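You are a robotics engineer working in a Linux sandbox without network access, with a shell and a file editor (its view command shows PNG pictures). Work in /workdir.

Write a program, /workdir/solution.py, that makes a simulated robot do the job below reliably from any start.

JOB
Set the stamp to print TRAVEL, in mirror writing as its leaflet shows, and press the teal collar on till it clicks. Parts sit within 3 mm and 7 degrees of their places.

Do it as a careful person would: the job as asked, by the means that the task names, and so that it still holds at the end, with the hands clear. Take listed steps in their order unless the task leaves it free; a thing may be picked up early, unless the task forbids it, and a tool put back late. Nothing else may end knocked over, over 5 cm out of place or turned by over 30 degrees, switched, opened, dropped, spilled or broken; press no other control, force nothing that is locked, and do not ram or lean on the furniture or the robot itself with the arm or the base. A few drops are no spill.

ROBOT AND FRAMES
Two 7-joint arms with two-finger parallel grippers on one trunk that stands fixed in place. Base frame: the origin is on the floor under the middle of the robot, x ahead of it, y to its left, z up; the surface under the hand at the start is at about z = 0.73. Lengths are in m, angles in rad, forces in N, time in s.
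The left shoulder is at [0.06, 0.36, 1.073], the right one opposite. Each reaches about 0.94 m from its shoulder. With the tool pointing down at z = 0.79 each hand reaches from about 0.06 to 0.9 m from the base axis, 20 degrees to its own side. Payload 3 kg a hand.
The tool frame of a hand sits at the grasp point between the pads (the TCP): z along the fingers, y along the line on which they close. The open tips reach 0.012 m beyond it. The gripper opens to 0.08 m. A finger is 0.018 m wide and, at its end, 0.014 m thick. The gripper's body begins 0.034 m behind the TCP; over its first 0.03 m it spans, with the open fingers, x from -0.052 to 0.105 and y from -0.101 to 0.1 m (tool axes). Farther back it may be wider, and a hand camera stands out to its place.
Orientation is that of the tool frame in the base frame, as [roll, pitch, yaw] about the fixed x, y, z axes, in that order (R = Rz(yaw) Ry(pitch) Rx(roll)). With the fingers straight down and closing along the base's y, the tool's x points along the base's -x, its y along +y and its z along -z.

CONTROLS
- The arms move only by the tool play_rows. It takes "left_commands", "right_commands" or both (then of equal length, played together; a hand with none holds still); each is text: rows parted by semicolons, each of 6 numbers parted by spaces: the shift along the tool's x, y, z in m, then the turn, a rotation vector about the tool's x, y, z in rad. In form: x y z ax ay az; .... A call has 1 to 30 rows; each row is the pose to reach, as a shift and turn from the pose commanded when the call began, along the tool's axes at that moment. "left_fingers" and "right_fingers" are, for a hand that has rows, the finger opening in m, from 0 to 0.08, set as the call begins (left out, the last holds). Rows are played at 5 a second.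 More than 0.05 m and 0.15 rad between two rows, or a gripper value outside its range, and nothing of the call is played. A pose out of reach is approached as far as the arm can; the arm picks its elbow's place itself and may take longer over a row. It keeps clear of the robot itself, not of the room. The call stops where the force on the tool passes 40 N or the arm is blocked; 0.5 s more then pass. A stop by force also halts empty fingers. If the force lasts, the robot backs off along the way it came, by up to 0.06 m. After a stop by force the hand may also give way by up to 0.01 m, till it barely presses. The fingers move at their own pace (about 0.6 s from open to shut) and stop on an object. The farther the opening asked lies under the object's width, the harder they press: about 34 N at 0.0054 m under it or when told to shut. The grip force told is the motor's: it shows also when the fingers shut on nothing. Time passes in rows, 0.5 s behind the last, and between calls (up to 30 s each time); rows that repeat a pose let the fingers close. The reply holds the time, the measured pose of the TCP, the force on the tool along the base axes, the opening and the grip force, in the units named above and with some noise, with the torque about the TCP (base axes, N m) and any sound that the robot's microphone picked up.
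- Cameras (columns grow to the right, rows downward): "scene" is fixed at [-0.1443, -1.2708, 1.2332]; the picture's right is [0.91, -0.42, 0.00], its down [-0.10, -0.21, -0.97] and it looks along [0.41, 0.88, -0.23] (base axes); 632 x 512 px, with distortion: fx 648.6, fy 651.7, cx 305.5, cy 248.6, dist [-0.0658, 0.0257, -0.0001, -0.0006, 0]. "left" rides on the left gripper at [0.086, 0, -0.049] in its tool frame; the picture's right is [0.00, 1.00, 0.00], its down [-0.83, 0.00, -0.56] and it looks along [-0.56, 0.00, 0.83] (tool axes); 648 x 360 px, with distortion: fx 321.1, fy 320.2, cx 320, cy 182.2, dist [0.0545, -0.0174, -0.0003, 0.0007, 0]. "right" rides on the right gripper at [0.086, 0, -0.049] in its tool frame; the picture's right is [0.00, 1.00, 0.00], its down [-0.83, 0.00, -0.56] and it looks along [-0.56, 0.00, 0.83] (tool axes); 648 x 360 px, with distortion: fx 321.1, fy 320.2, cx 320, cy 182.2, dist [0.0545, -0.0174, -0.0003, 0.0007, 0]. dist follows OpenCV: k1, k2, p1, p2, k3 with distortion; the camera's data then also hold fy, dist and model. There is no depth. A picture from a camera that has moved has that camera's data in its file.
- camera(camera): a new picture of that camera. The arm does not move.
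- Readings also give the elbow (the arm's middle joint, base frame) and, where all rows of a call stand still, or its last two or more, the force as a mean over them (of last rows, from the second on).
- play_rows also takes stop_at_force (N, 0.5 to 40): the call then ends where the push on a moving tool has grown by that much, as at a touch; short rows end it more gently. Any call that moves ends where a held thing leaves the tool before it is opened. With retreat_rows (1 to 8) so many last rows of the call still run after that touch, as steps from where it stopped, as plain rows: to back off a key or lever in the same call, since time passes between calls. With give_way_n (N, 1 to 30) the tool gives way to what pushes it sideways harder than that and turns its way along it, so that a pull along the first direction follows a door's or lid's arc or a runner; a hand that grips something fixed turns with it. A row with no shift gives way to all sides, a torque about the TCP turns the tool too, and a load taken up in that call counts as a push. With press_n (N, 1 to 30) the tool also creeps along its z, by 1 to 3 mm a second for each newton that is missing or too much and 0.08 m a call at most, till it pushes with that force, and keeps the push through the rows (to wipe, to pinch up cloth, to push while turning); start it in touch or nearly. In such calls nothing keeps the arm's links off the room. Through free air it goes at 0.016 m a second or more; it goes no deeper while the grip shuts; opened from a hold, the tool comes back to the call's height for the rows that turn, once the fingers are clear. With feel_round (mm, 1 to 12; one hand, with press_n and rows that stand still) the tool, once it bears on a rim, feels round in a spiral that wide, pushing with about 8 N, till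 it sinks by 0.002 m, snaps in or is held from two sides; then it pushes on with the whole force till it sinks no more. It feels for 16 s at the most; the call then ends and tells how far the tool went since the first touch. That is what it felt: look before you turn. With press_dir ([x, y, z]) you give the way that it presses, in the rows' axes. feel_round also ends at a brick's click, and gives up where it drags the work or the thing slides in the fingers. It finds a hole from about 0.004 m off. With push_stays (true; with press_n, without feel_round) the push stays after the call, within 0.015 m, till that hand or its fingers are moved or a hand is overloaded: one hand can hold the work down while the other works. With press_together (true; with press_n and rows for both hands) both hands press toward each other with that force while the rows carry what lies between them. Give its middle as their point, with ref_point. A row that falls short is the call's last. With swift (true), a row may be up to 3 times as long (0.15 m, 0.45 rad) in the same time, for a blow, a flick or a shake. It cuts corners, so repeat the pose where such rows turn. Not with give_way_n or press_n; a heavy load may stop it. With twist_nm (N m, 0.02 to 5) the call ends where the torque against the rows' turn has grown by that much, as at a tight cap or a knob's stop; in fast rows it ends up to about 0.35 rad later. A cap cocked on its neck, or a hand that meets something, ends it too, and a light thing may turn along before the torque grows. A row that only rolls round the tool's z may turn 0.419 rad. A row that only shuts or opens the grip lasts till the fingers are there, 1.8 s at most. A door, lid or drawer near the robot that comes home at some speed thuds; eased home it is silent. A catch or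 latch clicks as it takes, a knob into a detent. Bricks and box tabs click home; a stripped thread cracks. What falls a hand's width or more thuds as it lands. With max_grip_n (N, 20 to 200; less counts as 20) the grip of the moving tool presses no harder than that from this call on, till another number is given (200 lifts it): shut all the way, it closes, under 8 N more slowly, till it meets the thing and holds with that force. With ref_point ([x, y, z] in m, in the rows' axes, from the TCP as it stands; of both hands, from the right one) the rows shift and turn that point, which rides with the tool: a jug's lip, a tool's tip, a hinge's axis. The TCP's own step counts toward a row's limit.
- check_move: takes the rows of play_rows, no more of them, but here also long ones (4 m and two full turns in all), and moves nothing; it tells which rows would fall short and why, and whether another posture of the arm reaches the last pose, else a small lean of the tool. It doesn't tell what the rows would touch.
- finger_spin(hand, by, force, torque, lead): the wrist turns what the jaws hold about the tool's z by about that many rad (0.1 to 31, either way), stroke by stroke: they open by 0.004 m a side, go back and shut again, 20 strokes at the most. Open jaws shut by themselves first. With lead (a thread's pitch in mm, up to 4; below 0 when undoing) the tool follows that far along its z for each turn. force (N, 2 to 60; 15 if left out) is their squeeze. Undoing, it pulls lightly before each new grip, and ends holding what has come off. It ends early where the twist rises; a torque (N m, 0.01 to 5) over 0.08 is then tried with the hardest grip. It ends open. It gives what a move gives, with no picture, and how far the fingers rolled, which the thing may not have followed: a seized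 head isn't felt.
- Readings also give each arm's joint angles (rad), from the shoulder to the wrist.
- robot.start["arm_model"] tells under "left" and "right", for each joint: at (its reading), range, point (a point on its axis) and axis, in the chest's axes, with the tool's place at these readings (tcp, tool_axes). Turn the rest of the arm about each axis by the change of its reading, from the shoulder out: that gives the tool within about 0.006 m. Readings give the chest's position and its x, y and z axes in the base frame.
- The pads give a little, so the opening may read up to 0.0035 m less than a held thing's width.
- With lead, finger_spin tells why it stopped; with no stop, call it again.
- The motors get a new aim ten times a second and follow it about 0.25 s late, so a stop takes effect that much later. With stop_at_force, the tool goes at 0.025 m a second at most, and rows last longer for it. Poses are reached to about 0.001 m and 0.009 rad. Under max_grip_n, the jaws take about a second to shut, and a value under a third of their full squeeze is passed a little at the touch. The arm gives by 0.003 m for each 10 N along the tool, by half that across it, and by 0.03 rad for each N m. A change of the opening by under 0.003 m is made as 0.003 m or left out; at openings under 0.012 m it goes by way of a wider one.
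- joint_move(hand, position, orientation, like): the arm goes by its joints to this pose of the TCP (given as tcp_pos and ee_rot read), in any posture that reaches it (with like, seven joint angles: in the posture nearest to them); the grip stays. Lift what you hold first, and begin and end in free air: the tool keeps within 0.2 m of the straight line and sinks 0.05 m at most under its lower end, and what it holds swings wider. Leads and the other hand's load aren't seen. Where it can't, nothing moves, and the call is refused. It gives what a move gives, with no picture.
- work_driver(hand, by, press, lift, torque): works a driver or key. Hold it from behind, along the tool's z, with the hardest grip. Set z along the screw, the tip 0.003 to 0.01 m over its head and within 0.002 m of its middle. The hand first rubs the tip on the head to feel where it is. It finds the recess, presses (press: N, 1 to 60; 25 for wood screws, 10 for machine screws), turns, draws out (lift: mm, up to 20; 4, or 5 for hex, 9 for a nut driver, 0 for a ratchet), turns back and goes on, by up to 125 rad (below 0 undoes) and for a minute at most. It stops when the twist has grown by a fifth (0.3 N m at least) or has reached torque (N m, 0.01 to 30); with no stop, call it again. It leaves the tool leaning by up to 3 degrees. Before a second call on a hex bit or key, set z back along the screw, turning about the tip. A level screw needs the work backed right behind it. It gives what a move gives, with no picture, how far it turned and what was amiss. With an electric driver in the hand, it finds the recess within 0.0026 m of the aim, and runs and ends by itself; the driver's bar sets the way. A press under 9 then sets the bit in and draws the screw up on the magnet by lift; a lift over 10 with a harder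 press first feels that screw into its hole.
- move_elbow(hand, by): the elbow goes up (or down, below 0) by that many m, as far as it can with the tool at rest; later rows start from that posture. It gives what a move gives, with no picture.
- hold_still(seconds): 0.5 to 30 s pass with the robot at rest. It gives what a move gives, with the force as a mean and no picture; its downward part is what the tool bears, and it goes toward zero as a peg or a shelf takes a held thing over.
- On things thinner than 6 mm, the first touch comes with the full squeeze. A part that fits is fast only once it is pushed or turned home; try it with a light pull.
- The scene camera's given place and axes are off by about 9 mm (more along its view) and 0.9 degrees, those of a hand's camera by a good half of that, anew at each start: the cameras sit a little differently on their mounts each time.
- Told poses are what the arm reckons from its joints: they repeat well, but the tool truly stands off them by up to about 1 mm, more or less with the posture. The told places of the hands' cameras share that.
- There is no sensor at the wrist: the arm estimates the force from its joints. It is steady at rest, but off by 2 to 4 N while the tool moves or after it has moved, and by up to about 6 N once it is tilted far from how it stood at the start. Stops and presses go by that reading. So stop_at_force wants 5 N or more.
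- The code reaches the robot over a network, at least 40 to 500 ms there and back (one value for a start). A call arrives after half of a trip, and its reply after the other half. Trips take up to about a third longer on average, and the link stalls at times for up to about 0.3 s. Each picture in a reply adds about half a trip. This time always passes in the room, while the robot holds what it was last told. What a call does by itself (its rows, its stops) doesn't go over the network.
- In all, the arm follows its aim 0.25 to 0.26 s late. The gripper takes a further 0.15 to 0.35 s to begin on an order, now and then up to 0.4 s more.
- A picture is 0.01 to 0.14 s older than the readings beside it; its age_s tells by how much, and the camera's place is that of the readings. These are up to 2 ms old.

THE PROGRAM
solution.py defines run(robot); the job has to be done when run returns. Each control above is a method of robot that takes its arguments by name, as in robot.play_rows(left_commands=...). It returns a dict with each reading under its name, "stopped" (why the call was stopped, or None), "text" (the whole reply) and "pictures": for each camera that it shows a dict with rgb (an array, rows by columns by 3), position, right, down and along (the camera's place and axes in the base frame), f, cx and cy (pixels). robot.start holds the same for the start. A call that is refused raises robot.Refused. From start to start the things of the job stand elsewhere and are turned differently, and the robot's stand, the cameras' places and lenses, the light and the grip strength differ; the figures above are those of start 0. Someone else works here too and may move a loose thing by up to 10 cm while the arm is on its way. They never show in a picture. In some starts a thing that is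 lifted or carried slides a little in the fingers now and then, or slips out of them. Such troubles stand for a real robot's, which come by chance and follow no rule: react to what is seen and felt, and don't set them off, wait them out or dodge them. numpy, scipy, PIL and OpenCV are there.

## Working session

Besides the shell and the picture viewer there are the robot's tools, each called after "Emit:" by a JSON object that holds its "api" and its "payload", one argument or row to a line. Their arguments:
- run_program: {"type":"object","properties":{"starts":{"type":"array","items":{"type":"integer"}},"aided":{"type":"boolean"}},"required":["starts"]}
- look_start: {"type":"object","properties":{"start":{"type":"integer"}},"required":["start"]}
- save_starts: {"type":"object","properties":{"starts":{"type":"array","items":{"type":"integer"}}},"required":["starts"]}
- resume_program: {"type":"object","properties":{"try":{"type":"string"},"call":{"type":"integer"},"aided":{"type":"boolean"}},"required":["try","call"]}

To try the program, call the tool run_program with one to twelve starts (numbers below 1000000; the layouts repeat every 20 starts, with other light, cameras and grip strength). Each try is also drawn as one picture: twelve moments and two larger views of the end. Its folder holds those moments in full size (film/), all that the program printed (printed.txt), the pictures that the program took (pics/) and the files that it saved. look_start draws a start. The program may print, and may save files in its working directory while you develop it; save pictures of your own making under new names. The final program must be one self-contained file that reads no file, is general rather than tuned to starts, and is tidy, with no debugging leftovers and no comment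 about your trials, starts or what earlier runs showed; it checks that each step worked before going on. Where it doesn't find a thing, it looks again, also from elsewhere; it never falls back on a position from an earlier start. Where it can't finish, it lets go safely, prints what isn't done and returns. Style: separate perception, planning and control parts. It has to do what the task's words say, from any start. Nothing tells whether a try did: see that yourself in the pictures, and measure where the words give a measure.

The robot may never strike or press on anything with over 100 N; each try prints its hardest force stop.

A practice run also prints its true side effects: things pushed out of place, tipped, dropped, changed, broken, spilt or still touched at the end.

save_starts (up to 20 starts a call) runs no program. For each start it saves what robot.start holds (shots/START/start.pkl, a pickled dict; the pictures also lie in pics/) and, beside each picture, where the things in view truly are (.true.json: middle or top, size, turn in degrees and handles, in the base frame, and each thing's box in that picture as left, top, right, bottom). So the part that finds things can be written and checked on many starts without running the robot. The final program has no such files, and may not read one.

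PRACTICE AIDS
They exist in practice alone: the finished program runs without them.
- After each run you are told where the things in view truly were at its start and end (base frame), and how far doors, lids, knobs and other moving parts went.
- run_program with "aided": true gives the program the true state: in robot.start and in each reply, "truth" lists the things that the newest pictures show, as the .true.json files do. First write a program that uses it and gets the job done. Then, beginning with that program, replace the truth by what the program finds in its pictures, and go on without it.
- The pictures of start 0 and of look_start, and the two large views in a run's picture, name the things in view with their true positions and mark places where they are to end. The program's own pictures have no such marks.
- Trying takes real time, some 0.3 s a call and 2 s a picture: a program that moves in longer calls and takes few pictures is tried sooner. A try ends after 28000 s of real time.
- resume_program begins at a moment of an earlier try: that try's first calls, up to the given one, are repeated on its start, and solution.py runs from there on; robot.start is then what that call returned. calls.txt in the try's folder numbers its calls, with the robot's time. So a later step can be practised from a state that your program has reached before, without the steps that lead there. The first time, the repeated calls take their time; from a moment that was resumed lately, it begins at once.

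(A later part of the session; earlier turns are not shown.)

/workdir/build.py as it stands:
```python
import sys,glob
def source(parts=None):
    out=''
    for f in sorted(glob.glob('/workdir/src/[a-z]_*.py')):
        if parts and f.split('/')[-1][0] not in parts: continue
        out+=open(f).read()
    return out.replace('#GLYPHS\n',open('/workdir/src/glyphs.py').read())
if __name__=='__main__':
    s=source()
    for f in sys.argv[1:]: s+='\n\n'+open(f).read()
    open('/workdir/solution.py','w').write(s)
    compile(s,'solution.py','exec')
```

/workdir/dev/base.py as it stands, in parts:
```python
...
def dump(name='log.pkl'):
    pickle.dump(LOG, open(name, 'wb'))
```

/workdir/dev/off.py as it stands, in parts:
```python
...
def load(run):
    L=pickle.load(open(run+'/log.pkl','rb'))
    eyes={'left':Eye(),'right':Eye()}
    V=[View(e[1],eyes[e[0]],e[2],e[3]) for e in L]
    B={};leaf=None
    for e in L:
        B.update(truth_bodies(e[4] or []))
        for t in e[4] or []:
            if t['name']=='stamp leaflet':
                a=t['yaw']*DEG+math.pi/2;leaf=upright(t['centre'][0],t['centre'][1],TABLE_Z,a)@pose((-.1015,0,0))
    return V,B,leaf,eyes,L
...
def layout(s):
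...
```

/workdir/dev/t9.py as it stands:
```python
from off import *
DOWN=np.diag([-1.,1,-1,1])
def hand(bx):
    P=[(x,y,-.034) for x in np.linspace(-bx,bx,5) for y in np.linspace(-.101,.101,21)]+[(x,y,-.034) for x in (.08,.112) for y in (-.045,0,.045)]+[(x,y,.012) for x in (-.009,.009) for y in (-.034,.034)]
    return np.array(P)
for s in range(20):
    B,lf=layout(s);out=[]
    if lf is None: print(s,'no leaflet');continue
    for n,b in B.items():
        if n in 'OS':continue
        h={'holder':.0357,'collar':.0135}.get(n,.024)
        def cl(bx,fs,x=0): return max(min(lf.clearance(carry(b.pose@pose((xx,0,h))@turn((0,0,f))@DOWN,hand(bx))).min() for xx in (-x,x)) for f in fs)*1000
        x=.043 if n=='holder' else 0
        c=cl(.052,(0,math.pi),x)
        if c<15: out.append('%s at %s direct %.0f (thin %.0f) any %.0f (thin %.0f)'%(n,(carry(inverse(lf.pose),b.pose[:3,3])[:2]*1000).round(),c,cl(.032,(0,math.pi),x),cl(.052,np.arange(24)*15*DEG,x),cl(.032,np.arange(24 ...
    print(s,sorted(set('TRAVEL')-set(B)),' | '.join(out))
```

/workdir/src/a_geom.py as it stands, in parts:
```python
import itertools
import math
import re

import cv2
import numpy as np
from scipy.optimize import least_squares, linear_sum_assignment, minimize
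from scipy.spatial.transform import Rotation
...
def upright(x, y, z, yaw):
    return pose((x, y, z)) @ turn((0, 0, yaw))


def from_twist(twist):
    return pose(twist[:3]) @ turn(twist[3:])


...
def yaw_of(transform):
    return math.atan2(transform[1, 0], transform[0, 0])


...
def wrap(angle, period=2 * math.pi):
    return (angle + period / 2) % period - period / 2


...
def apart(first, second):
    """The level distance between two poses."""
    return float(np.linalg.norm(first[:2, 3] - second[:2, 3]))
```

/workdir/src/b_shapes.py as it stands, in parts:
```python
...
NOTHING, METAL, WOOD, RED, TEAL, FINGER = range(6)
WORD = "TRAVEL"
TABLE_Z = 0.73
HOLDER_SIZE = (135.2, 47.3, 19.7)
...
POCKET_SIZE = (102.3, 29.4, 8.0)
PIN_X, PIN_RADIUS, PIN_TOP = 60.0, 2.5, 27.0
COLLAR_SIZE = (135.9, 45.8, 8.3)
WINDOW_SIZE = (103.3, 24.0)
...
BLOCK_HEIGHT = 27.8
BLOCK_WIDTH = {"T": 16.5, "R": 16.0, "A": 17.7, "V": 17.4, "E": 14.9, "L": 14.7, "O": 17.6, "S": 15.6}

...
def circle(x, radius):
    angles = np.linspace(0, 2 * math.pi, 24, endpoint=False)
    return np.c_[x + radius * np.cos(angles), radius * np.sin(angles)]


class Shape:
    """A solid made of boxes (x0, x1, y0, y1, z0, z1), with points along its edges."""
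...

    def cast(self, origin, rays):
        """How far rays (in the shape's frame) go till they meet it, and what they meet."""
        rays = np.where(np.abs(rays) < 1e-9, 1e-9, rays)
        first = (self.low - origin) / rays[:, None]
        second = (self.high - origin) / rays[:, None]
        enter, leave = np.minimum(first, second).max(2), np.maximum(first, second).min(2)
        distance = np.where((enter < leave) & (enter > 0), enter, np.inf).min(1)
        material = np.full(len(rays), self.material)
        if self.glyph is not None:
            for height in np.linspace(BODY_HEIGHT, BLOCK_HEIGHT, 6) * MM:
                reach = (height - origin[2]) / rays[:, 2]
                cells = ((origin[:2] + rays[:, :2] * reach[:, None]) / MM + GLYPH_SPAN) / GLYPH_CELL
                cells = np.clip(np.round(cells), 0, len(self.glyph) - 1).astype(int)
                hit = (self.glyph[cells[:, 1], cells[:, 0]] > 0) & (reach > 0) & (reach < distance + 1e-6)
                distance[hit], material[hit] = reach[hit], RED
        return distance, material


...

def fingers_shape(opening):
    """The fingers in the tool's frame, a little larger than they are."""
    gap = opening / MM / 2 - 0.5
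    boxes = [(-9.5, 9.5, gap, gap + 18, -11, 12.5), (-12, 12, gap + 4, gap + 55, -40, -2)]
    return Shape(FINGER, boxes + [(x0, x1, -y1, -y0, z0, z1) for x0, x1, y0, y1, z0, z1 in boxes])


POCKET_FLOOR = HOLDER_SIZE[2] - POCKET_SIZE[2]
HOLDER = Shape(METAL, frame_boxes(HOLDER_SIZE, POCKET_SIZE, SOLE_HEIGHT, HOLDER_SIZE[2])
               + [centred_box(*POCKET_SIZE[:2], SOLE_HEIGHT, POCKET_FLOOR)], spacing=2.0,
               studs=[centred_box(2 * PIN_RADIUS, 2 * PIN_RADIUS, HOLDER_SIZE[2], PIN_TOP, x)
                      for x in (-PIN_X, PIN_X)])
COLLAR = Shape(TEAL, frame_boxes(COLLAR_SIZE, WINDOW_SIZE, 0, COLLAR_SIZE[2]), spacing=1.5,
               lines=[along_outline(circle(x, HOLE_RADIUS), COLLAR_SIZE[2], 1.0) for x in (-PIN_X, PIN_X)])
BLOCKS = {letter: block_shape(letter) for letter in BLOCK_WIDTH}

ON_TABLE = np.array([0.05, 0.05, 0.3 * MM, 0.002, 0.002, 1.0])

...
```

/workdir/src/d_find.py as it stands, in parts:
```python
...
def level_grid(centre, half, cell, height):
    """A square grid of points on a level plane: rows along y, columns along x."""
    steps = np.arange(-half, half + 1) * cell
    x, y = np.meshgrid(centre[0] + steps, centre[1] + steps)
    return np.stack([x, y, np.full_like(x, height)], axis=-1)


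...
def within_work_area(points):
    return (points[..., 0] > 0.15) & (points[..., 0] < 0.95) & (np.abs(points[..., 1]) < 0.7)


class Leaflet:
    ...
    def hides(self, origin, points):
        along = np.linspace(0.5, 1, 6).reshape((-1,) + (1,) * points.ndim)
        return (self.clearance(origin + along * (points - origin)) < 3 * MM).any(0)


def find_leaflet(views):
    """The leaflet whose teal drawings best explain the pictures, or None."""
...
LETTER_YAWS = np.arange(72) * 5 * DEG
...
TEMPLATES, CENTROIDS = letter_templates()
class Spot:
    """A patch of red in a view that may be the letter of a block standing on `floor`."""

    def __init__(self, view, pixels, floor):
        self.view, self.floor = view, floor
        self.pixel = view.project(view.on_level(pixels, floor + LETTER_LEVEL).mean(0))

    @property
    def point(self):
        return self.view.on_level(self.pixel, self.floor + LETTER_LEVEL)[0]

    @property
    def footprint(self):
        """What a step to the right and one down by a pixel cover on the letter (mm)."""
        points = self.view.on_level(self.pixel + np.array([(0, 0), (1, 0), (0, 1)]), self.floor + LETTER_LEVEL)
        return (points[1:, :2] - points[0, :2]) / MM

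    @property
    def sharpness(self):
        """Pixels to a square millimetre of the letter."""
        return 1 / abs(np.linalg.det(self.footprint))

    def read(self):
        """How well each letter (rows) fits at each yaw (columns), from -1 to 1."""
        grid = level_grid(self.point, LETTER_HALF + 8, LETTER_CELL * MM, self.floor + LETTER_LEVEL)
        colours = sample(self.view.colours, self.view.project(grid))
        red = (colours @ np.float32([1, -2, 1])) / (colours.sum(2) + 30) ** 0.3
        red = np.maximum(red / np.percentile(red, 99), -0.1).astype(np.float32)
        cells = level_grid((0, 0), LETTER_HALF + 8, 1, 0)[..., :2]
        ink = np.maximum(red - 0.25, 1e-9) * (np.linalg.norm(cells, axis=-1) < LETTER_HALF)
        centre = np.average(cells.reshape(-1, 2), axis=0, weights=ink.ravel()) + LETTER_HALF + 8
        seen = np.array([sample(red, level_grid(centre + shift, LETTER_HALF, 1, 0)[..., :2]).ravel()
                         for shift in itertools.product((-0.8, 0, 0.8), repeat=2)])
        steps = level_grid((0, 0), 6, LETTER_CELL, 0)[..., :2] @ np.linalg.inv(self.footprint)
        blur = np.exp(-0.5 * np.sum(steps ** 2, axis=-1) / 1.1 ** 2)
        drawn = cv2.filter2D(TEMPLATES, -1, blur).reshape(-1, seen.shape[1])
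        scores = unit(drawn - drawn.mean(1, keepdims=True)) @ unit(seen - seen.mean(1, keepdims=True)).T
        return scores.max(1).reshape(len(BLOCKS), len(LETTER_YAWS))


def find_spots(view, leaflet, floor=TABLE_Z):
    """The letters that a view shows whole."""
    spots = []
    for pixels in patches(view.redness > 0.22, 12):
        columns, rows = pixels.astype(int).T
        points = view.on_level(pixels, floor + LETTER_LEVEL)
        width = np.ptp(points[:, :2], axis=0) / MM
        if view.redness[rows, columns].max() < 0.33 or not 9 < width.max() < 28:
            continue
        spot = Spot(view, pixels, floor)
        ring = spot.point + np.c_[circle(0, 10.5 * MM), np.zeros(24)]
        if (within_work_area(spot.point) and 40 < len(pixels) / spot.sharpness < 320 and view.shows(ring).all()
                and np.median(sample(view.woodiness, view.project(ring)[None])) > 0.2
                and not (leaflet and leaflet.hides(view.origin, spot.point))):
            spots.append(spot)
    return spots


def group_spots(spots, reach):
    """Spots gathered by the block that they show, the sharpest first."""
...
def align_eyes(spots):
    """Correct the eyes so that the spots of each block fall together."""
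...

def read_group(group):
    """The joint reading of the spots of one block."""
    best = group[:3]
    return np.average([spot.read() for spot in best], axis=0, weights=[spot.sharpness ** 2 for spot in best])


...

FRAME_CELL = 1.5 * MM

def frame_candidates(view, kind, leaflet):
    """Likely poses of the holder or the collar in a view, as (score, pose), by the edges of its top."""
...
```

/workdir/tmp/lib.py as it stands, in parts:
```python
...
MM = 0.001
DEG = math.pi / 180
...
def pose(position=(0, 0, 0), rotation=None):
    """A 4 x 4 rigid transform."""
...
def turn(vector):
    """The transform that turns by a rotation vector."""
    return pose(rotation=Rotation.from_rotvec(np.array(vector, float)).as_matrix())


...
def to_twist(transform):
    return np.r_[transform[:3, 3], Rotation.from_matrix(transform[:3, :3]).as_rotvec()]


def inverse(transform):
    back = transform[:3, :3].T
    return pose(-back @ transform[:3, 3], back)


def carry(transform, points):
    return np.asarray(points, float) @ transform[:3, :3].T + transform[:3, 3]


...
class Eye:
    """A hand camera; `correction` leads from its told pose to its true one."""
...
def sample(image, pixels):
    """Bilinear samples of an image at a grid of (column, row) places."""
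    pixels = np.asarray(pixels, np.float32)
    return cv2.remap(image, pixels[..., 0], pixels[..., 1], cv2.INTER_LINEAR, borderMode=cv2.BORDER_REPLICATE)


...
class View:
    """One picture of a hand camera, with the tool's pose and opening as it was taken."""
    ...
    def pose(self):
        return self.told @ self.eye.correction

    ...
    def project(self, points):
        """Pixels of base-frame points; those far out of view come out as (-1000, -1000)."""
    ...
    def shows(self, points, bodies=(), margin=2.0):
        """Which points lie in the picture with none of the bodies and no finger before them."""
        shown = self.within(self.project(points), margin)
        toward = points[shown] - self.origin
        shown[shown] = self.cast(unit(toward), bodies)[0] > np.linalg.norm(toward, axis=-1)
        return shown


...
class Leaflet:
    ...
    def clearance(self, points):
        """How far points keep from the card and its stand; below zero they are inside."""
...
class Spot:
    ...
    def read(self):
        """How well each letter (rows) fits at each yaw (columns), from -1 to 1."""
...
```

View /workdir/tmp/a.png

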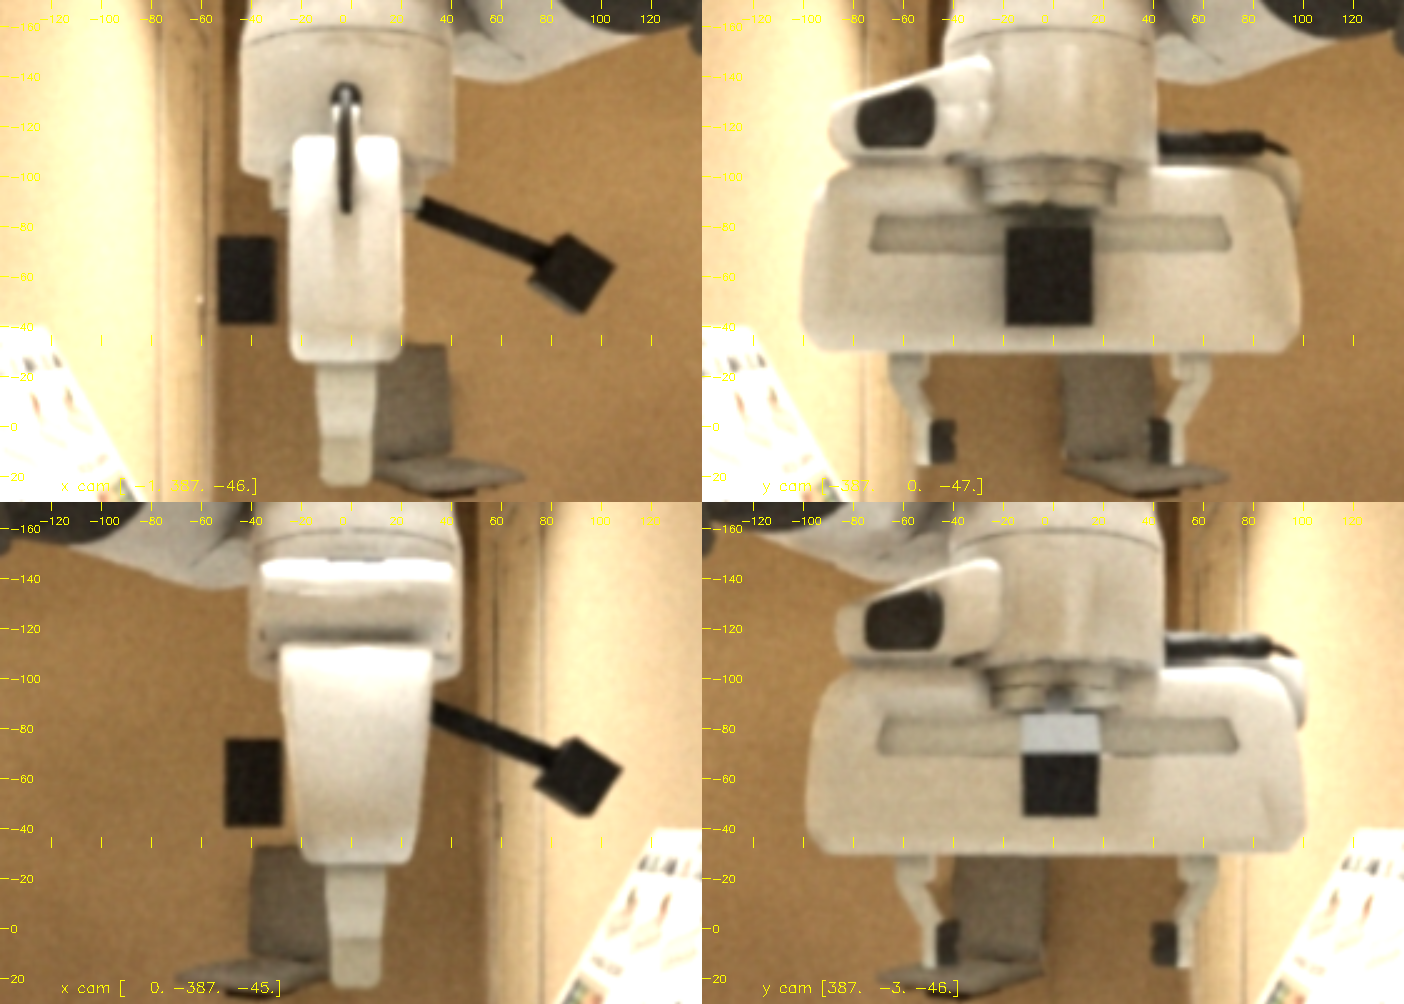

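```bash
cd /workdir/dev && python3 - <<'EOF'
s=open('t9.py').read()
s=s[:s.index('def hand')]+'''
HB=[(-24,24,-101,101,-104,-32),(-53,-24,-16,16,-77,-40),(24,108,-13,13,-92,-44),(-44,44,-90,44,-150,-100),(-10,10,-36,36,-32,12)]
HP=np.concatenate([np.array(list(itertools.product(*[np.linspace(b[2*k],b[2*k+1],int((b[2*k+1]-b[2*k])/20)+2) for k in range(3)]))) for b in HB])*MM
for s in range(20):
    B,lf=layout(s);out=[]
    for n,b in B.items():
        if n in 'OS':continue
        h={'holder':.0357,'collar':.0135}.get(n,.024)
        def cl(fs,x=0): return max(min(lf.clearance(carry(b.pose@pose((xx,0,h))@turn((0,0,f))@DOWN,HP)).min() for xx in (-x,x)) for f in fs)*1000
        x=.043 if n=='holder' else 0
        c=cl((0,math.pi),x)
        if c<10: out.append('%s direct %.0f side %.0f any %.0f'%(n,c,cl((math.pi/2,-math.pi/2),x),cl(np.arange(24)*15*DEG,x)))
    print(s,' | '.join(out))
for s in (17,18):
    B,lf=layout(s)
    for n,b in B.items(): print(s,n,(to_twist(inverse(lf.pose)@b.pose)[[0,1,5]]*[1000,1000,57.3]).round(),end='; ')
    print()
'''
open('t9.py','w').write(s)
EOF
python3 t9.py
```

```text
0 R direct 3 side 48 any 48
1 
2 A direct -26 side -3 any 18 | T direct -8 side -25 any -4
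3 R direct -13 side 35 any 38
4 V direct 4 side 4 any 39 | A direct -30 side 16 any 17
5 
6 A direct 3 side 37 any 41
7 
8 T direct -17 side 30 any 35
9 E direct -2 side 41 any 43
10 L direct 3 side 49 any 51 | V direct 4 side -16 any 27
11 A direct -4 side 42 any 42 | T direct -16 side 20 any 20
12 
13 V direct 6 side 53 any 54
14 
15 V direct 1 side 38 any 47
16 T direct 10 side -19 any 26
17 holder direct 6 side -3 any 35
18 holder direct -18 side 28 any 29 | E direct -3 side 43 any 43 | A direct -3 side 42 any 45
19 R direct -11 side -14 any 22
17 holder [ -84. -171. -140.]; 17 L [-278.   48.  -31.]; 17 E [ -61.   75. -151.]; 17 V [  35. -378.   -5.]; 17 A [-211. -104.   94.]; 17 R [-111.   12.   95.]; 17 T [-168.  -38.   37.]; 17 collar [-272. -287. -132.]; 17 S [-125.  190.  -84.]; 17 O [ -65. -364.  -95.]; 
18 holder [ -53. -119.  102.]; 18 L [-187.  -24.  -43.]; 18 E [-67.  11. -82.]; 18 V [ -90. -422. -119.]; 18 A [ -67.  215. -111.]; 18 R [ -95. -276.  -36.]; 18 T [-204.   46.  163.]; 18 collar [-197. -276.   67.]; 18 O [  14. -387.  -91.]; 18 S [-84. 161. -80.]; 
```

```bash
cd /workdir && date && python3 - <<'EOF'
s=open('src/a_geom.py').read()
s=s.replace("import itertools\nimport math\nimport re\n","import functools\nimport itertools\nimport math\n")
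s=s.replace("least_squares, linear_sum_assignment, minimize","least_squares, minimize")
s+='''

def raised(transform, height):
    return pose((0, 0, height)) @ transform


def levelled(transform, height):
    return upright(*transform[:2, 3], height, yaw_of(transform))


def angle_between(first, second):
    return float(np.linalg.norm(to_twist(inverse(first) @ second)[3:]))
'''
open('src/a_geom.py','w').write(s)

s=open('src/b_shapes.py').read()
s=s.replace('''    def cast(self, origin, rays):
''','''    def distance(self, points):
        """How near points (in the shape's frame) come to it."""
        gaps = np.maximum(self.low - points[:, None], points[:, None] - self.high)
        return float(np.linalg.norm(np.maximum(gaps, 0), axis=2).min())

    def cast(self, origin, rays):
''')
s=s.replace('''BLOCK_WIDTH = {''','''SIDE_BEVEL = 0.35
BLOCK_WIDTH = {''')
s=s.replace('''def fingers_shape(opening):''','''@functools.lru_cache(maxsize=64)
def fingers_shape(opening):''')
a=s.index('ON_TABLE =')
s=s[:a].rstrip('\n')+'''


def slot_places():
    """Where along the holder each block belongs, packed from the first letter's end, and the room left over."""
    places, face = {}, POCKET_SIZE[0] / 2
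    for letter in WORD:
        width = BLOCK_WIDTH[letter] + SIDE_BEVEL
        places[letter] = face - width / 2
        face -= width
    spare = face + POCKET_SIZE[0] / 2
    places[WORD[-1]] -= spare / 2
    return places, spare


SLOT_X, SPARE_ROOM = slot_places()
SEATS = {letter: pose((x * MM, 0, POCKET_FLOOR * MM)) for letter, x in SLOT_X.items()}
SEATS["collar"] = pose((0, 0, HOLDER_SIZE[2] * MM))

ON_TABLE = np.array([5 * MM, 5 * MM, 0.3 * MM, 0.002, 0.002, 0.2])
NEARLY_KNOWN = np.array([0.5 * MM, 0.5 * MM, 0.3 * MM, 0.002, 0.002, 0.01])


class Body:
    """A shape at a pose in the base frame; `play` is how far off that may be, along and about its axes."""

    def __init__(self, name, shape, place, play=ON_TABLE):
        self.name, self.shape, self.pose, self.play = name, shape, place, play

    @property
    def middle(self):
        return carry(self.pose, self.shape.middle)

    @property
    def outline(self):
        return carry(self.pose, self.shape.points[::3])

    def moved(self, place, play=ON_TABLE):
        return Body(self.name, self.shape, place, play)

    def distance(self, points):
        return self.shape.distance(carry(inverse(self.pose), points))
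'''
open('src/b_shapes.py','w').write(s)

s=open('src/d_find.py').read()
s=s.replace('''def find_spots(view, leaflet, floor=TABLE_Z):
    """The letters that a view shows whole."""''','''def find_spots(view, leaflet, screens=(), floor=TABLE_Z):
    """The letters that a view shows whole, other than those of the bodies in `screens`."""''')
s=s.replace('''        ring = spot.point + np.c_[circle(0, 10.5 * MM), np.zeros(24)]
        if (within_work_area(spot.point) and 40 < len(pixels) / spot.sharpness < 320 and view.shows(ring).all()
                and np.median(sample(view.woodiness, view.project(ring)[None])) > 0.2
                and not (leaflet and leaflet.hides(view.origin, spot.point))):
''','''        if (within_work_area(spot.point) and 40 < len(pixels) / spot.sharpness < 320
                and spot.in_sight(view, leaflet, screens)
                and np.median(sample(view.woodiness, view.project(spot.ring)[None])) > 0.2
                and spot.scores.max() > 0.88):
''')
s=s.replace('''    def read(self):
''','''    @property
    def ring(self):
        return self.point + np.c_[circle(0, 10.5 * MM), np.zeros(24)]

    def in_sight(self, view, leaflet, screens):
        return view.shows(self.ring, screens).all() and not (leaflet and leaflet.hides(view.origin, self.point))

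    @functools.cached_property
    def scores(self):
''')
a=s.index('def read_group');b=s.index('FRAME_CELL =')
s=s[:a]+'''class Sighting:
    """One block standing on the table, as the spots of several views show it."""

    def __init__(self, spots):
        self.spots = spots
        self.scores = np.average([spot.scores for spot in spots], axis=0,
                                 weights=[spot.sharpness ** 2 for spot in spots])
        self.letter = list(BLOCKS)[self.scores.max(1).argmax()]
        self.certain = spots[0].sharpness > 2 and self.lead(self.letter) > 0.01

    def lead(self, letter):
        """By how much that letter fits better than any other."""
        best, index = self.scores.max(1), list(BLOCKS).index(letter)
        return best[index] - np.delete(best, index).max()

    def block(self, letter):
        """The block, supposing that it bears that letter."""
        spot, yaw = self.spots[0], LETTER_YAWS[self.scores[list(BLOCKS).index(letter)].argmax()]
        return Body(letter, BLOCKS[letter], upright(*spot.point[:2], spot.floor, yaw) @ pose(-CENTROIDS[letter]))


'''+s[b:]
s=s.replace("(np.abs(points[..., 1]) < 0.7)","(np.abs(points[..., 1]) < 0.62)")
open('src/d_find.py','w').write(s)
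EOF
cat > src/e_scene.py <<'EOF'


# ======================================================================
# Perception: what is known of the table
# ======================================================================

class Scene:
    """The things of the job as last seen. `seated` names the parts that are in the holder."""

    def __init__(self):
        self.leaflet = self.holder = self.collar = None
        self.spots, self.sightings, self.seated = [], [], []
        self.table = None

    def seated_parts(self, holder=None):
        holder = holder or self.holder
        return [Body(name, BLOCKS.get(name, COLLAR), holder.pose @ SEATS[name]) for name in self.seated]

    def things(self, without=None):
        """All known bodies but the one that stands where `without` does."""
        bodies = [sighting.block(sighting.letter) for sighting in self.sightings]
        bodies += [body for body in (self.holder, self.collar) if body]
        if without is not None:
            bodies = [body for body in bodies if apart(body.pose, without.pose) > 12 * MM]
        return bodies + (self.seated_parts() if self.holder in bodies else [])

    def loose(self, name):
        """The likeliest place of a part that is not in the holder, or None."""
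        if name == "collar":
            return self.collar
        possible = [sighting for sighting in self.sightings if sighting.letter == name or not sighting.certain]
        best = max(possible, key=lambda sighting: sighting.lead(name), default=None)
        return best.block(name) if best and best.lead(name) > -0.05 else None

    def _keep(self, spots):
        self.spots = spots
        self.sightings = [Sighting(group[:3]) for group in group_spots(spots, 10 * MM)]

    def forget(self, body):
        if body.name in BLOCKS:
            self._keep([spot for spot in self.spots if np.linalg.norm(spot.point - body.middle) > 22 * MM])
        elif body.name == "collar":
            self.collar = None

    def take_survey(self, views, align):
        """Start afresh from views of the whole table; with `align`, they also correct the eyes."""
        self.leaflet = find_leaflet(views)
        if align:
            align_eyes([spot for view in views for spot in find_spots(view, self.leaflet)])
            self.leaflet = find_leaflet(views)
        self.holder = self._find_frame("holder", HOLDER, views) or self.holder
        self.collar = None if "collar" in self.seated else self._find_frame("collar", COLLAR, views)
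        screens = self.seated_parts()
        self._keep([spot for view in views for spot in find_spots(view, self.leaflet, screens)])
        places = [body.pose[:2, 3] for body in self.things() if body.name not in BLOCKS or self.trusts(body)]
        if align and len(places) > 2:
            self.table = cv2.convexHull(np.float32(places))

    def trusts(self, block):
        return any(len(sighting.spots) > 1 and sighting.scores.max() > 0.95 for sighting in self.sightings
                   if np.linalg.norm(sighting.spots[0].point - block.middle) < 22 * MM)

    def note(self, view, held=None):
        """Take in the blocks that a view shows, and drop those that it shows to be gone."""
        screens = self.seated_parts() + ([held] if held else [])
        fresh = find_spots(view, self.leaflet, screens)

        def stale(spot):
            seen_again = any(np.linalg.norm(spot.point - other.point) < 4 * MM for other in fresh)
            return (not seen_again and np.linalg.norm(spot.point - view.origin) < 0.3
                    and spot.in_sight(view, self.leaflet, screens))

        self._keep([spot for spot in self.spots if not stale(spot)] + fresh)

    def measure(self, body, view, held=None):
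        """The body where a close view shows it, if that is where it was thought to be; otherwise None."""
        found = body.moved(levelled(body.pose, TABLE_Z), ON_TABLE if body.name in BLOCKS else NEARLY_KNOWN)
        others = self.things(without=body) + ([held] if held else [])
        if body.name == "holder":
            others += self.seated_parts(body)
        agreement, = fit([found], [view], others)
        if body.name in BLOCKS:
            there = agreement.share > 0.6
        else:
            there = agreement.share > 0.55 and agreement.ends > 0.5 and agreement.count > 120
        if not there or apart(found.pose, body.pose) > 5 * MM:
            return None
        found.pose = levelled(found.pose, found.pose[2, 3])
        if body.name not in BLOCKS:
            setattr(self, body.name, found)
        return found

    def search(self, name, views, held=None):
        """Find the holder or the collar anew in some views."""
        found = self._find_frame(name, HOLDER if name == "holder" else COLLAR, views, held)
        if found:
            setattr(self, name, found)
        return found

    def _find_frame(self, name, shape, views, held=None):
        candidates = []
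        for _, place in sorted((candidate for view in views for candidate in frame_candidates(view, shape, self.leaflet)),
                               key=lambda candidate: -candidate[0]):
            if all(apart(place, other) > 4 * MM or abs(wrap(yaw_of(place) - yaw_of(other), math.pi)) > 0.07
                   for other in candidates):
                candidates.append(place)
        best, best_merit = None, 0.0
        for place, flip in itertools.product(candidates[:6], (0, math.pi) if shape is HOLDER and self.seated else (0,)):
            body = Body(name, shape, place @ turn((0, 0, flip)))
            shown = [view.shows(body.outline).mean() / np.linalg.norm(view.origin - body.middle) for view in views]
            nearest = [views[index] for index in np.argsort(shown)[::-1][:3]]
            others = ([held] if held else []) + (self.seated_parts(body) if shape is HOLDER else [])
            agreement, = fit([body], nearest, others)
            merit = agreement.share * agreement.ends
            if shape is HOLDER and self.seated:
                merit *= 1 + np.mean([part.share for part in self.check_seated(nearest, body, held)])
            if agreement.share > 0.58 and agreement.ends > 0.5 and agreement.count > 200 and merit > best_merit:
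                best, best_merit = body.moved(levelled(body.pose, TABLE_Z)), merit
        return best

    def check_seated(self, views, holder=None, held=None):
        """How well the views bear out each part that should be in the holder."""
        holder = holder or self.holder
        parts = [part.moved(part.pose, NEARLY_KNOWN) for part in self.seated_parts(holder)]
        return fit(parts, views, [holder] + ([held] if held else []), reaches=(1.5, 0.8, 0.6))


IN_HAND = np.array([1.5 * MM, 0.2 * MM, 1.5 * MM, 0.005, 0.08, 0.005])


def measure_held(held, view, others):
    """The held body where a view shows it, or None if it isn't seen near the expected pose."""
    found = held.moved(held.pose, IN_HAND)
    agreement, = fit([found], [view], others, reaches=(4, 3, 1.5, 0.8, 0.6))
    return found if agreement.share > 0.6 else None
EOF
cat > src/f_plan.py <<'EOF'


# ======================================================================
# Planning
# ======================================================================

DOWN = np.diag([-1.0, 1.0, -1.0, 1.0])
TRAVEL_Z = TABLE_Z + 0.075
HOVER = 0.07
LEAFLET_MARGIN, THING_MARGIN = 7 * MM, 2 * MM
FINGER_WIDTH = 18.0


def tool_pose(x, y, z, heading, lean=0.0):
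    """The tool pointing down, with its camera looking toward `heading`; a lean above zero lowers the camera."""
    return upright(x, y, z, heading) @ DOWN @ turn((0, -lean, 0))


def heading_of(tool):
    return math.atan2(-tool[0, 1], tool[1, 1])


@functools.lru_cache(maxsize=64)
def hand_shape(opening):
    """The hand with its camera and wrist, in the tool's frame."""
    gap = opening / MM / 2
    boxes = [(-24, 24, -101, 101, -104, -32), (-53, -24, -16, 16, -77, -40), (24, 108, -13, 13, -92, -44),
             (-44, 44, -90, 90, -150, -104)]
    for side in (-1, 1):
        boxes += [(-9, 9, *sorted((side * gap, side * (gap + 15))), -5, 12),
                  (-11, 11, *sorted((side * (gap + 4), side * (gap + 27))), -32, -5)]
    return Shape(FINGER, boxes, spacing=8.0)


class Reach:
    """Where one arm can hold its tool."""

    NEAR, FAR, TWIST = 0.25, 0.76, 2.68

    def __init__(self, side):
        self.side = side
        self.shoulder = np.array([0.06, 0.36 * side])

    def _easy_heading(self, tool):
        x, y = tool[:2, 3] - self.shoulder
        return math.atan2(y, x) - self.side * math.pi / 4

    def heading(self, tool):
        """The tool's heading, counted so that the wrist never passes its stop between two of them."""
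        return self._easy_heading(tool) + wrap(heading_of(tool) - self._easy_heading(tool))

    def strain(self, tool):
        """Near 0 at ease, over 1 beyond the arm's limits."""
        radius = np.linalg.norm(tool[:2, 3] - self.shoulder)
        twist = abs(self.heading(tool) - self._easy_heading(tool))
        return max(radius / self.FAR, self.NEAR / radius, twist / self.TWIST) ** 4

    def sweep(self, start, goal, step=0.04):
        """Poses along the straight way, starting and ending slowly."""
        headings = [self.heading(tool) for tool in (start, goal)]
        tilts = [to_twist(inverse(tool_pose(0, 0, 0, heading)) @ tool)[3:] for heading, tool in zip(headings, (start, goal))]
        angle = abs(headings[1] - headings[0]) + np.linalg.norm(tilts[1] - tilts[0])
        count = int(math.ceil(math.pi / 2 * max(np.linalg.norm(goal[:3, 3] - start[:3, 3]) / step, angle / 0.14)))
        return [tool_pose(*(start[:3, 3] + share * (goal[:3, 3] - start[:3, 3])),
                          headings[0] + share * (headings[1] - headings[0])) @ turn(tilts[0] + share * (tilts[1] - tilts[0]))
                for share in (1 - np.cos(np.linspace(0, math.pi, count + 1)[1:])) / 2]


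class Grasp:
    """The tool's pose in a body's frame, the opening to come with, and the width that the fingers should find."""

    def __init__(self, tool, opening, widths, cost=0.0):
        self.tool, self.opening, self.widths, self.cost = tool, opening, widths, cost


BLOCK_GRIP_Z, COLLAR_GRIP_Z = 24 * MM, 13.5 * MM


def setting_grasps(name):
    """Grasps with which a part can go into the holder. On a block the fingers keep clear of its neighbour."""
    if name == "collar":
        return [Grasp(tool_pose(0, 0, COLLAR_GRIP_Z, heading), 0.06, (0.041, 0.048)) for heading in (0, math.pi)]
    shift = (max(0.0, FINGER_WIDTH - BLOCK_WIDTH[name]) / 2 + 0.8) * MM
    return [Grasp(tool_pose(-shift, 0, BLOCK_GRIP_Z, heading), 0.034, (0.019, 0.0235)) for heading in (0, math.pi)]


def shifting_grasps(name):
    """Grasps with which a thing can be moved to a better place, the likelier to hold first."""
    if name in BLOCKS:
        grasps = [Grasp(tool_pose(0, 0, BLOCK_GRIP_Z, degrees * DEG, lean * DEG), 0.036, (0.012, 0.03),
                        abs(wrap(degrees, 90)) / 15 + lean / 5)
                  for degrees in range(0, 360, 15) for lean in (0, 12, 24)]
    else:
        outer, inner, bottom = (HOLDER_SIZE, POCKET_SIZE, POCKET_FLOOR) if name == "holder" else (COLLAR_SIZE, WINDOW_SIZE, 0)
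        height, end = bottom * MM + COLLAR_GRIP_Z, (outer[0] + inner[0]) * MM / 4
        grasps = [Grasp(tool_pose(0, 0, height, heading), 0.062, (0.041, 0.05)) for heading in (0, math.pi)]
        grasps += [Grasp(tool_pose(x, 0, height, heading), 0.028, (0.013, 0.02), 1.0)
                   for x in (-end, end) for heading in (-math.pi / 2, math.pi / 2)]
    return sorted(grasps, key=lambda grasp: grasp.cost)


class Planner:
    """Chooses arms, grasps, places and ways. An arm is known here by its Reach."""

    def __init__(self, scene, reaches):
        self.scene, self.reaches = scene, reaches

    def leaflet_room(self, tool, opening, load=None):
        """How far the hand, and points that ride with it, keep from the leaflet."""
        points = hand_shape(opening).points if load is None else np.concatenate([hand_shape(opening).points, load])
        return float(self.scene.leaflet.clearance(carry(tool, points)).min()) if self.scene.leaflet else 1.0

    def can_be(self, reach, tool, opening, things=()):
        if reach.strain(tool) > 1 or self.leaflet_room(tool, opening) < LEAFLET_MARGIN:
            return False
        hand = Body("hand", hand_shape(opening), tool)
        return all(hand.distance(thing.outline) > THING_MARGIN for thing in things if apart(thing.pose, tool) < 0.2)

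    def can_grasp(self, reach, body, grasp, things):
        tool = body.pose @ grasp.tool
        return self.can_be(reach, tool, grasp.opening, things) and self.can_be(reach, raised(tool, HOVER), grasp.opening)

    def route(self, reach, start, goal, opening, load=None):
        """Poses that lead up, across and down, round the leaflet if need be; None if there is no way."""
        height = max(start[2, 3], goal[2, 3], TRAVEL_Z)
        ends = [raised(tool, height - tool[2, 3]) for tool in (start, goal)]
        needed = min(LEAFLET_MARGIN, *(self.leaflet_room(tool, opening, load) - MM for tool in ends))
        for backoff in (None, 0.03, 0.06, 0.09, 0.12):
            detour = [] if backoff is None else [self._before_leaflet(tool, backoff) for tool in ends]
            corners = [start, ends[0], *detour, ends[1], goal]
            legs = [reach.sweep(first, second) for first, second in zip(corners, corners[1:])]
            if all(self.leaflet_room(tool, opening, load) >= needed for leg in legs[1:-1] for tool in leg):
                return [tool for leg in legs for tool in leg]
        return None

    def _before_leaflet(self, tool, distance):
        card = self.scene.leaflet.pose
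        excess = max(0.0, carry(inverse(card), tool[:3, 3])[0] + distance)
        return pose(-excess * card[:3, 0]) @ tool

    def can_seat(self, reach, name, grasp, holder):
        tool = holder.pose @ SEATS[name] @ grasp.tool
        return self.can_be(reach, tool, grasp.opening) and self.staging(reach, name, grasp, holder) is not None

    def staging(self, reach, name, grasp, holder):
        """Where the tool pauses with a part, so that its camera sees the part and the holder's near end."""
        over = tool_pose(*holder.pose[:2, 3], TRAVEL_Z, heading_of(holder.pose @ grasp.tool))
        options = [over @ pose((0.015, side, 0)) for side in ((-0.065, 0.065) if name == "collar" else (0,))]
        options = [tool for tool in options if self.can_be(reach, tool, grasp.opening)]
        return min(options, key=reach.strain, default=None)

    def workable(self, holder):
        """Whether every part still missing can be put into the holder where it stands."""
        return all(any(self.can_seat(reach, name, grasp, holder) for reach in self.reaches for grasp in setting_grasps(name))
                   for name in SEATS if name not in self.scene.seated)

    def setting(self, part, favourite, things=None):
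        """The arm and the grasp that take a part straight into the holder, or None."""
        things = self.scene.things(without=part) if things is None else things
        holder, options = self.scene.holder, []
        for reach, grasp in itertools.product(self.reaches, setting_grasps(part.name)):
            if self.can_grasp(reach, part, grasp, things) and self.can_seat(reach, part.name, grasp, holder):
                cost = 0.5 * reach.strain(part.pose @ grasp.tool) + reach.strain(holder.pose @ SEATS[part.name] @ grasp.tool)
                options.append((cost + 0.5 * (reach is not favourite), reach, grasp))
        return min(options, key=lambda option: option[0])[1:] if options else None

    def shifting(self, body, favourite):
        """The arm, the grasp and the new pose that bring a thing to where it can be worked with, or None."""
        things = self.scene.things(without=body)
        options = [(reach, grasp) for grasp in shifting_grasps(body.name)
                   for reach in sorted(self.reaches, key=lambda reach: reach is not favourite)
                   if self.can_grasp(reach, body, grasp, things)]
        for reach, grasp in options[:6]:
            place = self.better_place(reach, body, grasp, things)
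            if place is not None:
                return reach, grasp, place
        return None

    def better_place(self, reach, body, grasp, things, sliding=None):
        """A free pose nearby from which the job can go on. Blocks are carried there, the others slid."""
        sliding = body.name not in BLOCKS if sliding is None else sliding
        for place in self._free_places(body, things):
            there = body.moved(place)
            if (self.can_grasp(reach, there, grasp, things) and self._serves(there, reach, things)
                    and not (sliding and self._blocked(reach, body, grasp, place, things))):
                return place
        return None

    def _free_places(self, body, things):
        """Poses on the table that keep clear of other things, the nearest first."""
        outlines = np.concatenate([thing.outline for thing in things])
        block = body.name in BLOCKS
        spots = [spot for spot in level_grid(body.pose[:2, 3], 24, 0.015, TABLE_Z).reshape(-1, 3)
                 if cv2.pointPolygonTest(self.scene.table, (float(spot[0]), float(spot[1])), True) > 5 * MM]
        options = []
        for spot in spots:
            room = np.linalg.norm(outlines[:, :2] - spot[:2], axis=1).min()
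            if room > 0.036:
                cost = np.linalg.norm(spot[:2] - body.pose[:2, 3]) + block * 5 * max(0.0, 0.06 - room)
                options += [(cost + abs(angle) * (0.0003 if block else 0.001), spot, angle)
                            for angle in ((0, -45, 45, -90, 90, 180) if block else (0, -20, 20, -45, 45))]
        for _, spot, angle in sorted(options, key=lambda option: option[0]):
            there = body.moved(upright(*spot, yaw_of(body.pose) + angle * DEG))
            if there.distance(outlines) > 8 * MM:
                yield there.pose

    def _serves(self, body, reach, things):
        """Whether the job can go on with a thing at that pose, and also if it ends up a little off."""
        near = [body.moved(pose((0.012, 0, 0)) @ body.pose @ turn((0, 0, angle))) for angle in (-0.12, 0.12)]
        if body.name == "holder":
            return all(self.workable(other) for other in near)
        return all(self.setting(other, reach, things) for other in near)

    def _blocked(self, reach, body, grasp, place, things):
        outlines = np.concatenate([thing.outline for thing in things])
        for tool in reach.sweep(body.pose @ grasp.tool, place @ grasp.tool, 0.015):
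            passing = body.moved(tool @ inverse(grasp.tool))
            if (not self.can_be(reach, tool, grasp.opening, things) or passing.distance(outlines) < 4 * MM
                    or self.scene.leaflet.clearance(passing.outline).min() < 0):
                return True
        return False

    def views_round(self, reach, body, heights, back):
        """Poses that look at a body from as many of its four sides as the arm can."""
        poses = []
        for quarter, height in zip(range(4), itertools.cycle(heights)):
            options = [tool_pose(*body.pose[:2, 3], TABLE_Z + height + rise, yaw_of(body.pose) + quarter * math.pi / 2 + swing)
                       @ pose((back, 0, 0)) for rise in (0, 0.04, 0.08) for swing in (0, -0.5, 0.5)]
            poses += [tool for tool in options if self.can_be(reach, tool, 0.08)][:1]
        return sorted(poses, key=reach.heading)
EOF
cat > src/g_arm.py <<'EOF'


# ======================================================================
# Control: one arm
# ======================================================================

class Setback(Exception):
    """A step did not work out; the job looks again and takes it up anew."""


class Arm:
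    """Moves one arm. `aim` is the commanded pose, `pose` the measured one, `held` a body in the tool's frame."""

    def __init__(self, robot, hand):
        self.robot, self.hand = robot, hand
        self.reach, self.eye = Reach(1 if hand == "left" else -1), Eye()
        self.calibrated, self.clicked, self.held, self.grasp = False, False, None, None
        self._note(robot.start)
        self.aim = self.pose

    def _note(self, reply):
        rotation = Rotation.from_euler("xyz", reply[self.hand + "_ee_rot"]).as_matrix()
        self.pose = pose(reply[self.hand + "_tcp_pos"], rotation)
        self.opening = float(reply[self.hand + "_grip_width"])
        self.force = np.array(reply[self.hand + "_ft_force"], float)
        self.clicked |= "click" in str(reply.get("text", "")).lower()

    @property
    def carried(self):
        """The held body in the base frame, or None."""
        return self.held and self.held.moved(self.pose @ self.held.pose)

    @property
    def still_holds(self):
        return self.held is not None and self.opening > self.grasp.widths[0] - 2 * MM

    def play(self, poses, fingers=None, **options):
        """Go through poses; False if the robot stopped on the way."""
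        for first in range(0, len(poses), 30):
            rows = poses[first:first + 30]
            text = ";".join(" ".join("%.5f" % value for value in to_twist(inverse(self.aim) @ row)) for row in rows)
            order = {self.hand + "_commands": text, **options}
            if fingers is not None:
                order[self.hand + "_fingers"] = fingers
            reply = self.robot.play_rows(**order)
            self._note(reply)
            self.aim = self.pose if reply["stopped"] else rows[-1]
            if reply["stopped"]:
                return False
        return True

    def follow(self, poses, fingers=None):
        """Go through poses in free air."""
        arrived = self.play(poses or [self.aim], fingers)
        if self.held and not self.still_holds:
            raise Setback("the %s slipped out of the fingers" % self.held.name)
        if not arrived or np.linalg.norm(self.pose[:3, 3] - self.aim[:3, 3]) > 0.01:
            raise Setback("the %s arm did not get where it was sent" % self.hand)

    def move(self, target, step=0.04):
        self.follow(self.reach.sweep(self.aim, target, step))

    def feel(self, shift, step, force=7.0):
        """Shift the tool in even steps; False if it met something that pushed back with that force."""
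        count = max(1, int(math.ceil(np.linalg.norm(shift) / step)))
        return self.play([pose(np.multiply(shift, row / count)) @ self.aim for row in range(1, count + 1)],
                         stop_at_force=force)

    def lower_to(self, height, step, force=7.0):
        return self.feel((0, 0, height - self.pose[2, 3]), step, force)

    def settle(self, target, distance=0.3 * MM, angle=0.005):
        """Nudge the aim till the joints, which stick a little, have put the tool at the target."""
        for attempt in range(12):
            error = to_twist(inverse(self.pose) @ target)
            slack = 1 + attempt / 12
            if np.linalg.norm(error[:2]) < distance * slack and abs(error[5]) < angle * slack and abs(error[2]) < 0.8 * MM:
                return
            limit = np.array([2 * MM] * 3 + [0.02] * 3)
            self.play([self.aim @ from_twist(np.clip(0.6 * error, -limit, limit))])

    def shut(self, body, grasp):
        """Close on a body; False if the fingers don't find its width."""
        self.play([self.aim], fingers=0.0)
        if not grasp.widths[0] < self.opening < grasp.widths[1]:
            return False
        nominal = inverse(grasp.tool)
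        along = carry(inverse(self.pose), body.pose[:3, 3]) - nominal[:3, 3]
        self.held, self.grasp = body.moved(pose((along[0], 0, along[2])) @ nominal), grasp
        return True

    def release(self, opening):
        self.held = None
        self.play([self.aim], fingers=opening)

    def rise(self, height=TRAVEL_Z):
        if self.aim[2, 3] < height:
            self.move(raised(self.aim, height - self.aim[2, 3]), 0.025)

    def look(self):
        picture = self.robot.camera(camera=self.hand)["pictures"][self.hand]
        return View(picture, self.eye, self.pose, round(self.opening, 3))
EOF
cat > src/h_job.py <<'EOF'


# ======================================================================
# Control: the job
# ======================================================================

# Poses (x, y, z, heading in degrees) of the left tool; those of the right one are their mirror images.
PARKED = (0.32, 0.5, 1.05, 0)
SURVEY = ((0.48, 0.10, 1.06, 0), (0.46, 0.30, 0.96, 0), (0.44, 0.16, 0.95, 60),
          (0.40, 0.06, 0.95, 0), (0.44, 0.25, 0.95, -80), (0.46, 0.16, 0.95, -150))
SECOND_SURVEY = ((0.54, 0.20, 1.06, -10), (0.54, 0.40, 1.03, 0), (0.46, 0.34, 1.02, 60),
                 (0.34, 0.10, 1.00, 0), (0.50, 0.42, 1.02, -90), (0.50, 0.34, 1.00, -180))

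ATTEMPTS = 12
NUDGES = ((0, 0), (0, 0.7), (0, -0.7), (0.7, 0), (-0.7, 0), (0.6, 1.2), (-0.6, -1.2), (-0.6, 1.2), (0.6, -1.2))
PRESS_FORCE = 31.0


class Job:
    def __init__(self, robot):
        self.arms = [Arm(robot, "left"), Arm(robot, "right")]
        self.scene = Scene()
        self.planner = Planner(self.scene, [arm.reach for arm in self.arms])
        self.arm = self.arms[0]
        self.surveys = 0

    # ---- Moving about

    @staticmethod
    def mirrored(arm, x, y, z, heading):
        return tool_pose(x, y * arm.reach.side, z, heading * DEG * arm.reach.side)

    def travel(self, target, opening=None):
        arm = self.arm
        load = arm.held.outline if arm.held else None
        way = self.planner.route(arm.reach, arm.aim, target, round(max(opening or 0, arm.opening), 2), load)
        if way is None:
            raise Setback("no way leads past the leaflet")
        arm.follow(way, opening)

    def park(self):
        self.travel(self.mirrored(self.arm, *PARKED), 0.08)

    def use(self, reach):
        """Work with that arm from now on, with the other one out of the way."""
        if reach is not self.arm.reach:
            self.park()
            self.arm, = (arm for arm in self.arms if arm.reach is reach)

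    # ---- Looking

    def look(self):
        view = self.arm.look()
        self.scene.note(view, self.arm.carried)
        return view

    def survey(self):
        """Look over the whole table with both hands, from other places each time."""
        views = []
        for arm in sorted(self.arms, key=lambda arm: arm is not self.arm):
            self.use(arm.reach)
            for place in SURVEY + (SECOND_SURVEY if self.surveys else ()):
                target = self.mirrored(arm, *place)
                if self.planner.can_be(arm.reach, target, 0.08):
                    self.travel(target, 0.08)
                    views.append(arm.look())
        self.surveys += 1
        self.scene.take_survey(views, align=self.scene.table is None)

    def look_round(self, body):
        """Look for a thing that is not where it was, from above that place; True if it is found."""
        views = []
        for target in self.planner.views_round(self.arm.reach, body, (0.19,), 0.05):
            self.travel(target, None if self.arm.held else 0.08)
            views.append(self.look())
        if body.name in BLOCKS:
            return self.scene.loose(body.name) is not None
        return self.scene.search(body.name, views, self.arm.carried) is not None

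    def confirm(self, body, view):
        """The body as a close view shows it. If it has moved, it is sought and the step begins anew."""
        found = self.scene.measure(body, view, self.arm.carried)
        if found is None:
            self.scene.forget(body)
            self.look_round(body)
            raise Setback("the %s was not where it had been" % body.name)
        return found

    def calibrate(self):
        """Refine the camera's place on the hand by looking at the holder from all sides."""
        arm, scene, views = self.arm, self.scene, []
        for target in self.planner.views_round(arm.reach, scene.holder, (0.08, 0.12), 0.015):
            self.travel(target, 0.08)
            views.append(self.look())
            self.confirm(scene.holder, views[-1])
        holder, before = scene.holder.moved(levelled(scene.holder.pose, TABLE_Z)), arm.eye.correction
        others = scene.things(without=holder) + scene.seated_parts()
        agreement, = fit([holder], views, others, reaches=(3, 2, 1, 0.6, 0.6), eye=arm.eye)
        checks = [scene.measure(holder, view) for view in views]
        if agreement.share < 0.55 or any(check is None or apart(check.pose, holder.pose) > MM for check in checks):
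            arm.eye.correction = before
            raise Setback("the views of the holder disagree")
        arm.calibrated = True

    # ---- Taking and putting down

    def take(self, body, grasp):
        """Grip a loose thing, after a close look at what and where it is."""
        arm = self.arm
        self.travel(raised(body.pose @ grasp.tool, HOVER), grasp.opening)
        view = self.look()
        if body.name in BLOCKS:
            seen = self.scene.loose(body.name)
            if seen is None:
                self.look_round(body)
            if seen is None or apart(seen.pose, body.pose) > 6 * MM or angle_between(seen.pose, body.pose) > 0.2:
                raise Setback("the %s does not stand as it seemed to" % body.name)
            body = seen
        body = self.confirm(body, view)
        target = body.pose @ grasp.tool
        arm.move(raised(target, 0.035))
        if not arm.lower_to(target[2, 3], 4 * MM):
            raise Setback("the fingers met something on the way to the %s" % body.name)
        arm.settle(target, 0.6 * MM, 0.012)
        if not arm.shut(body, grasp):
            arm.release(grasp.opening)
            raise Setback("the fingers did not find the %s" % body.name)
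        self.scene.forget(body)

    def put_down(self, place):
        """Carry the held thing to a pose on the table and let it go there."""
        arm = self.arm
        target = place @ inverse(arm.held.pose)
        self.travel(raised(target, max(0.03, TRAVEL_Z - target[2, 3])))
        if arm.lower_to(target[2, 3] + 0.008, 5 * MM):
            arm.lower_to(target[2, 3] - 0.003, 1.2 * MM, force=5.0)
        self.let_go(place)

    def let_go(self, place):
        arm, body = self.arm, self.arm.held
        arm.release(arm.grasp.opening)
        arm.rise(arm.aim[2, 3] + HOVER)
        view = self.look()
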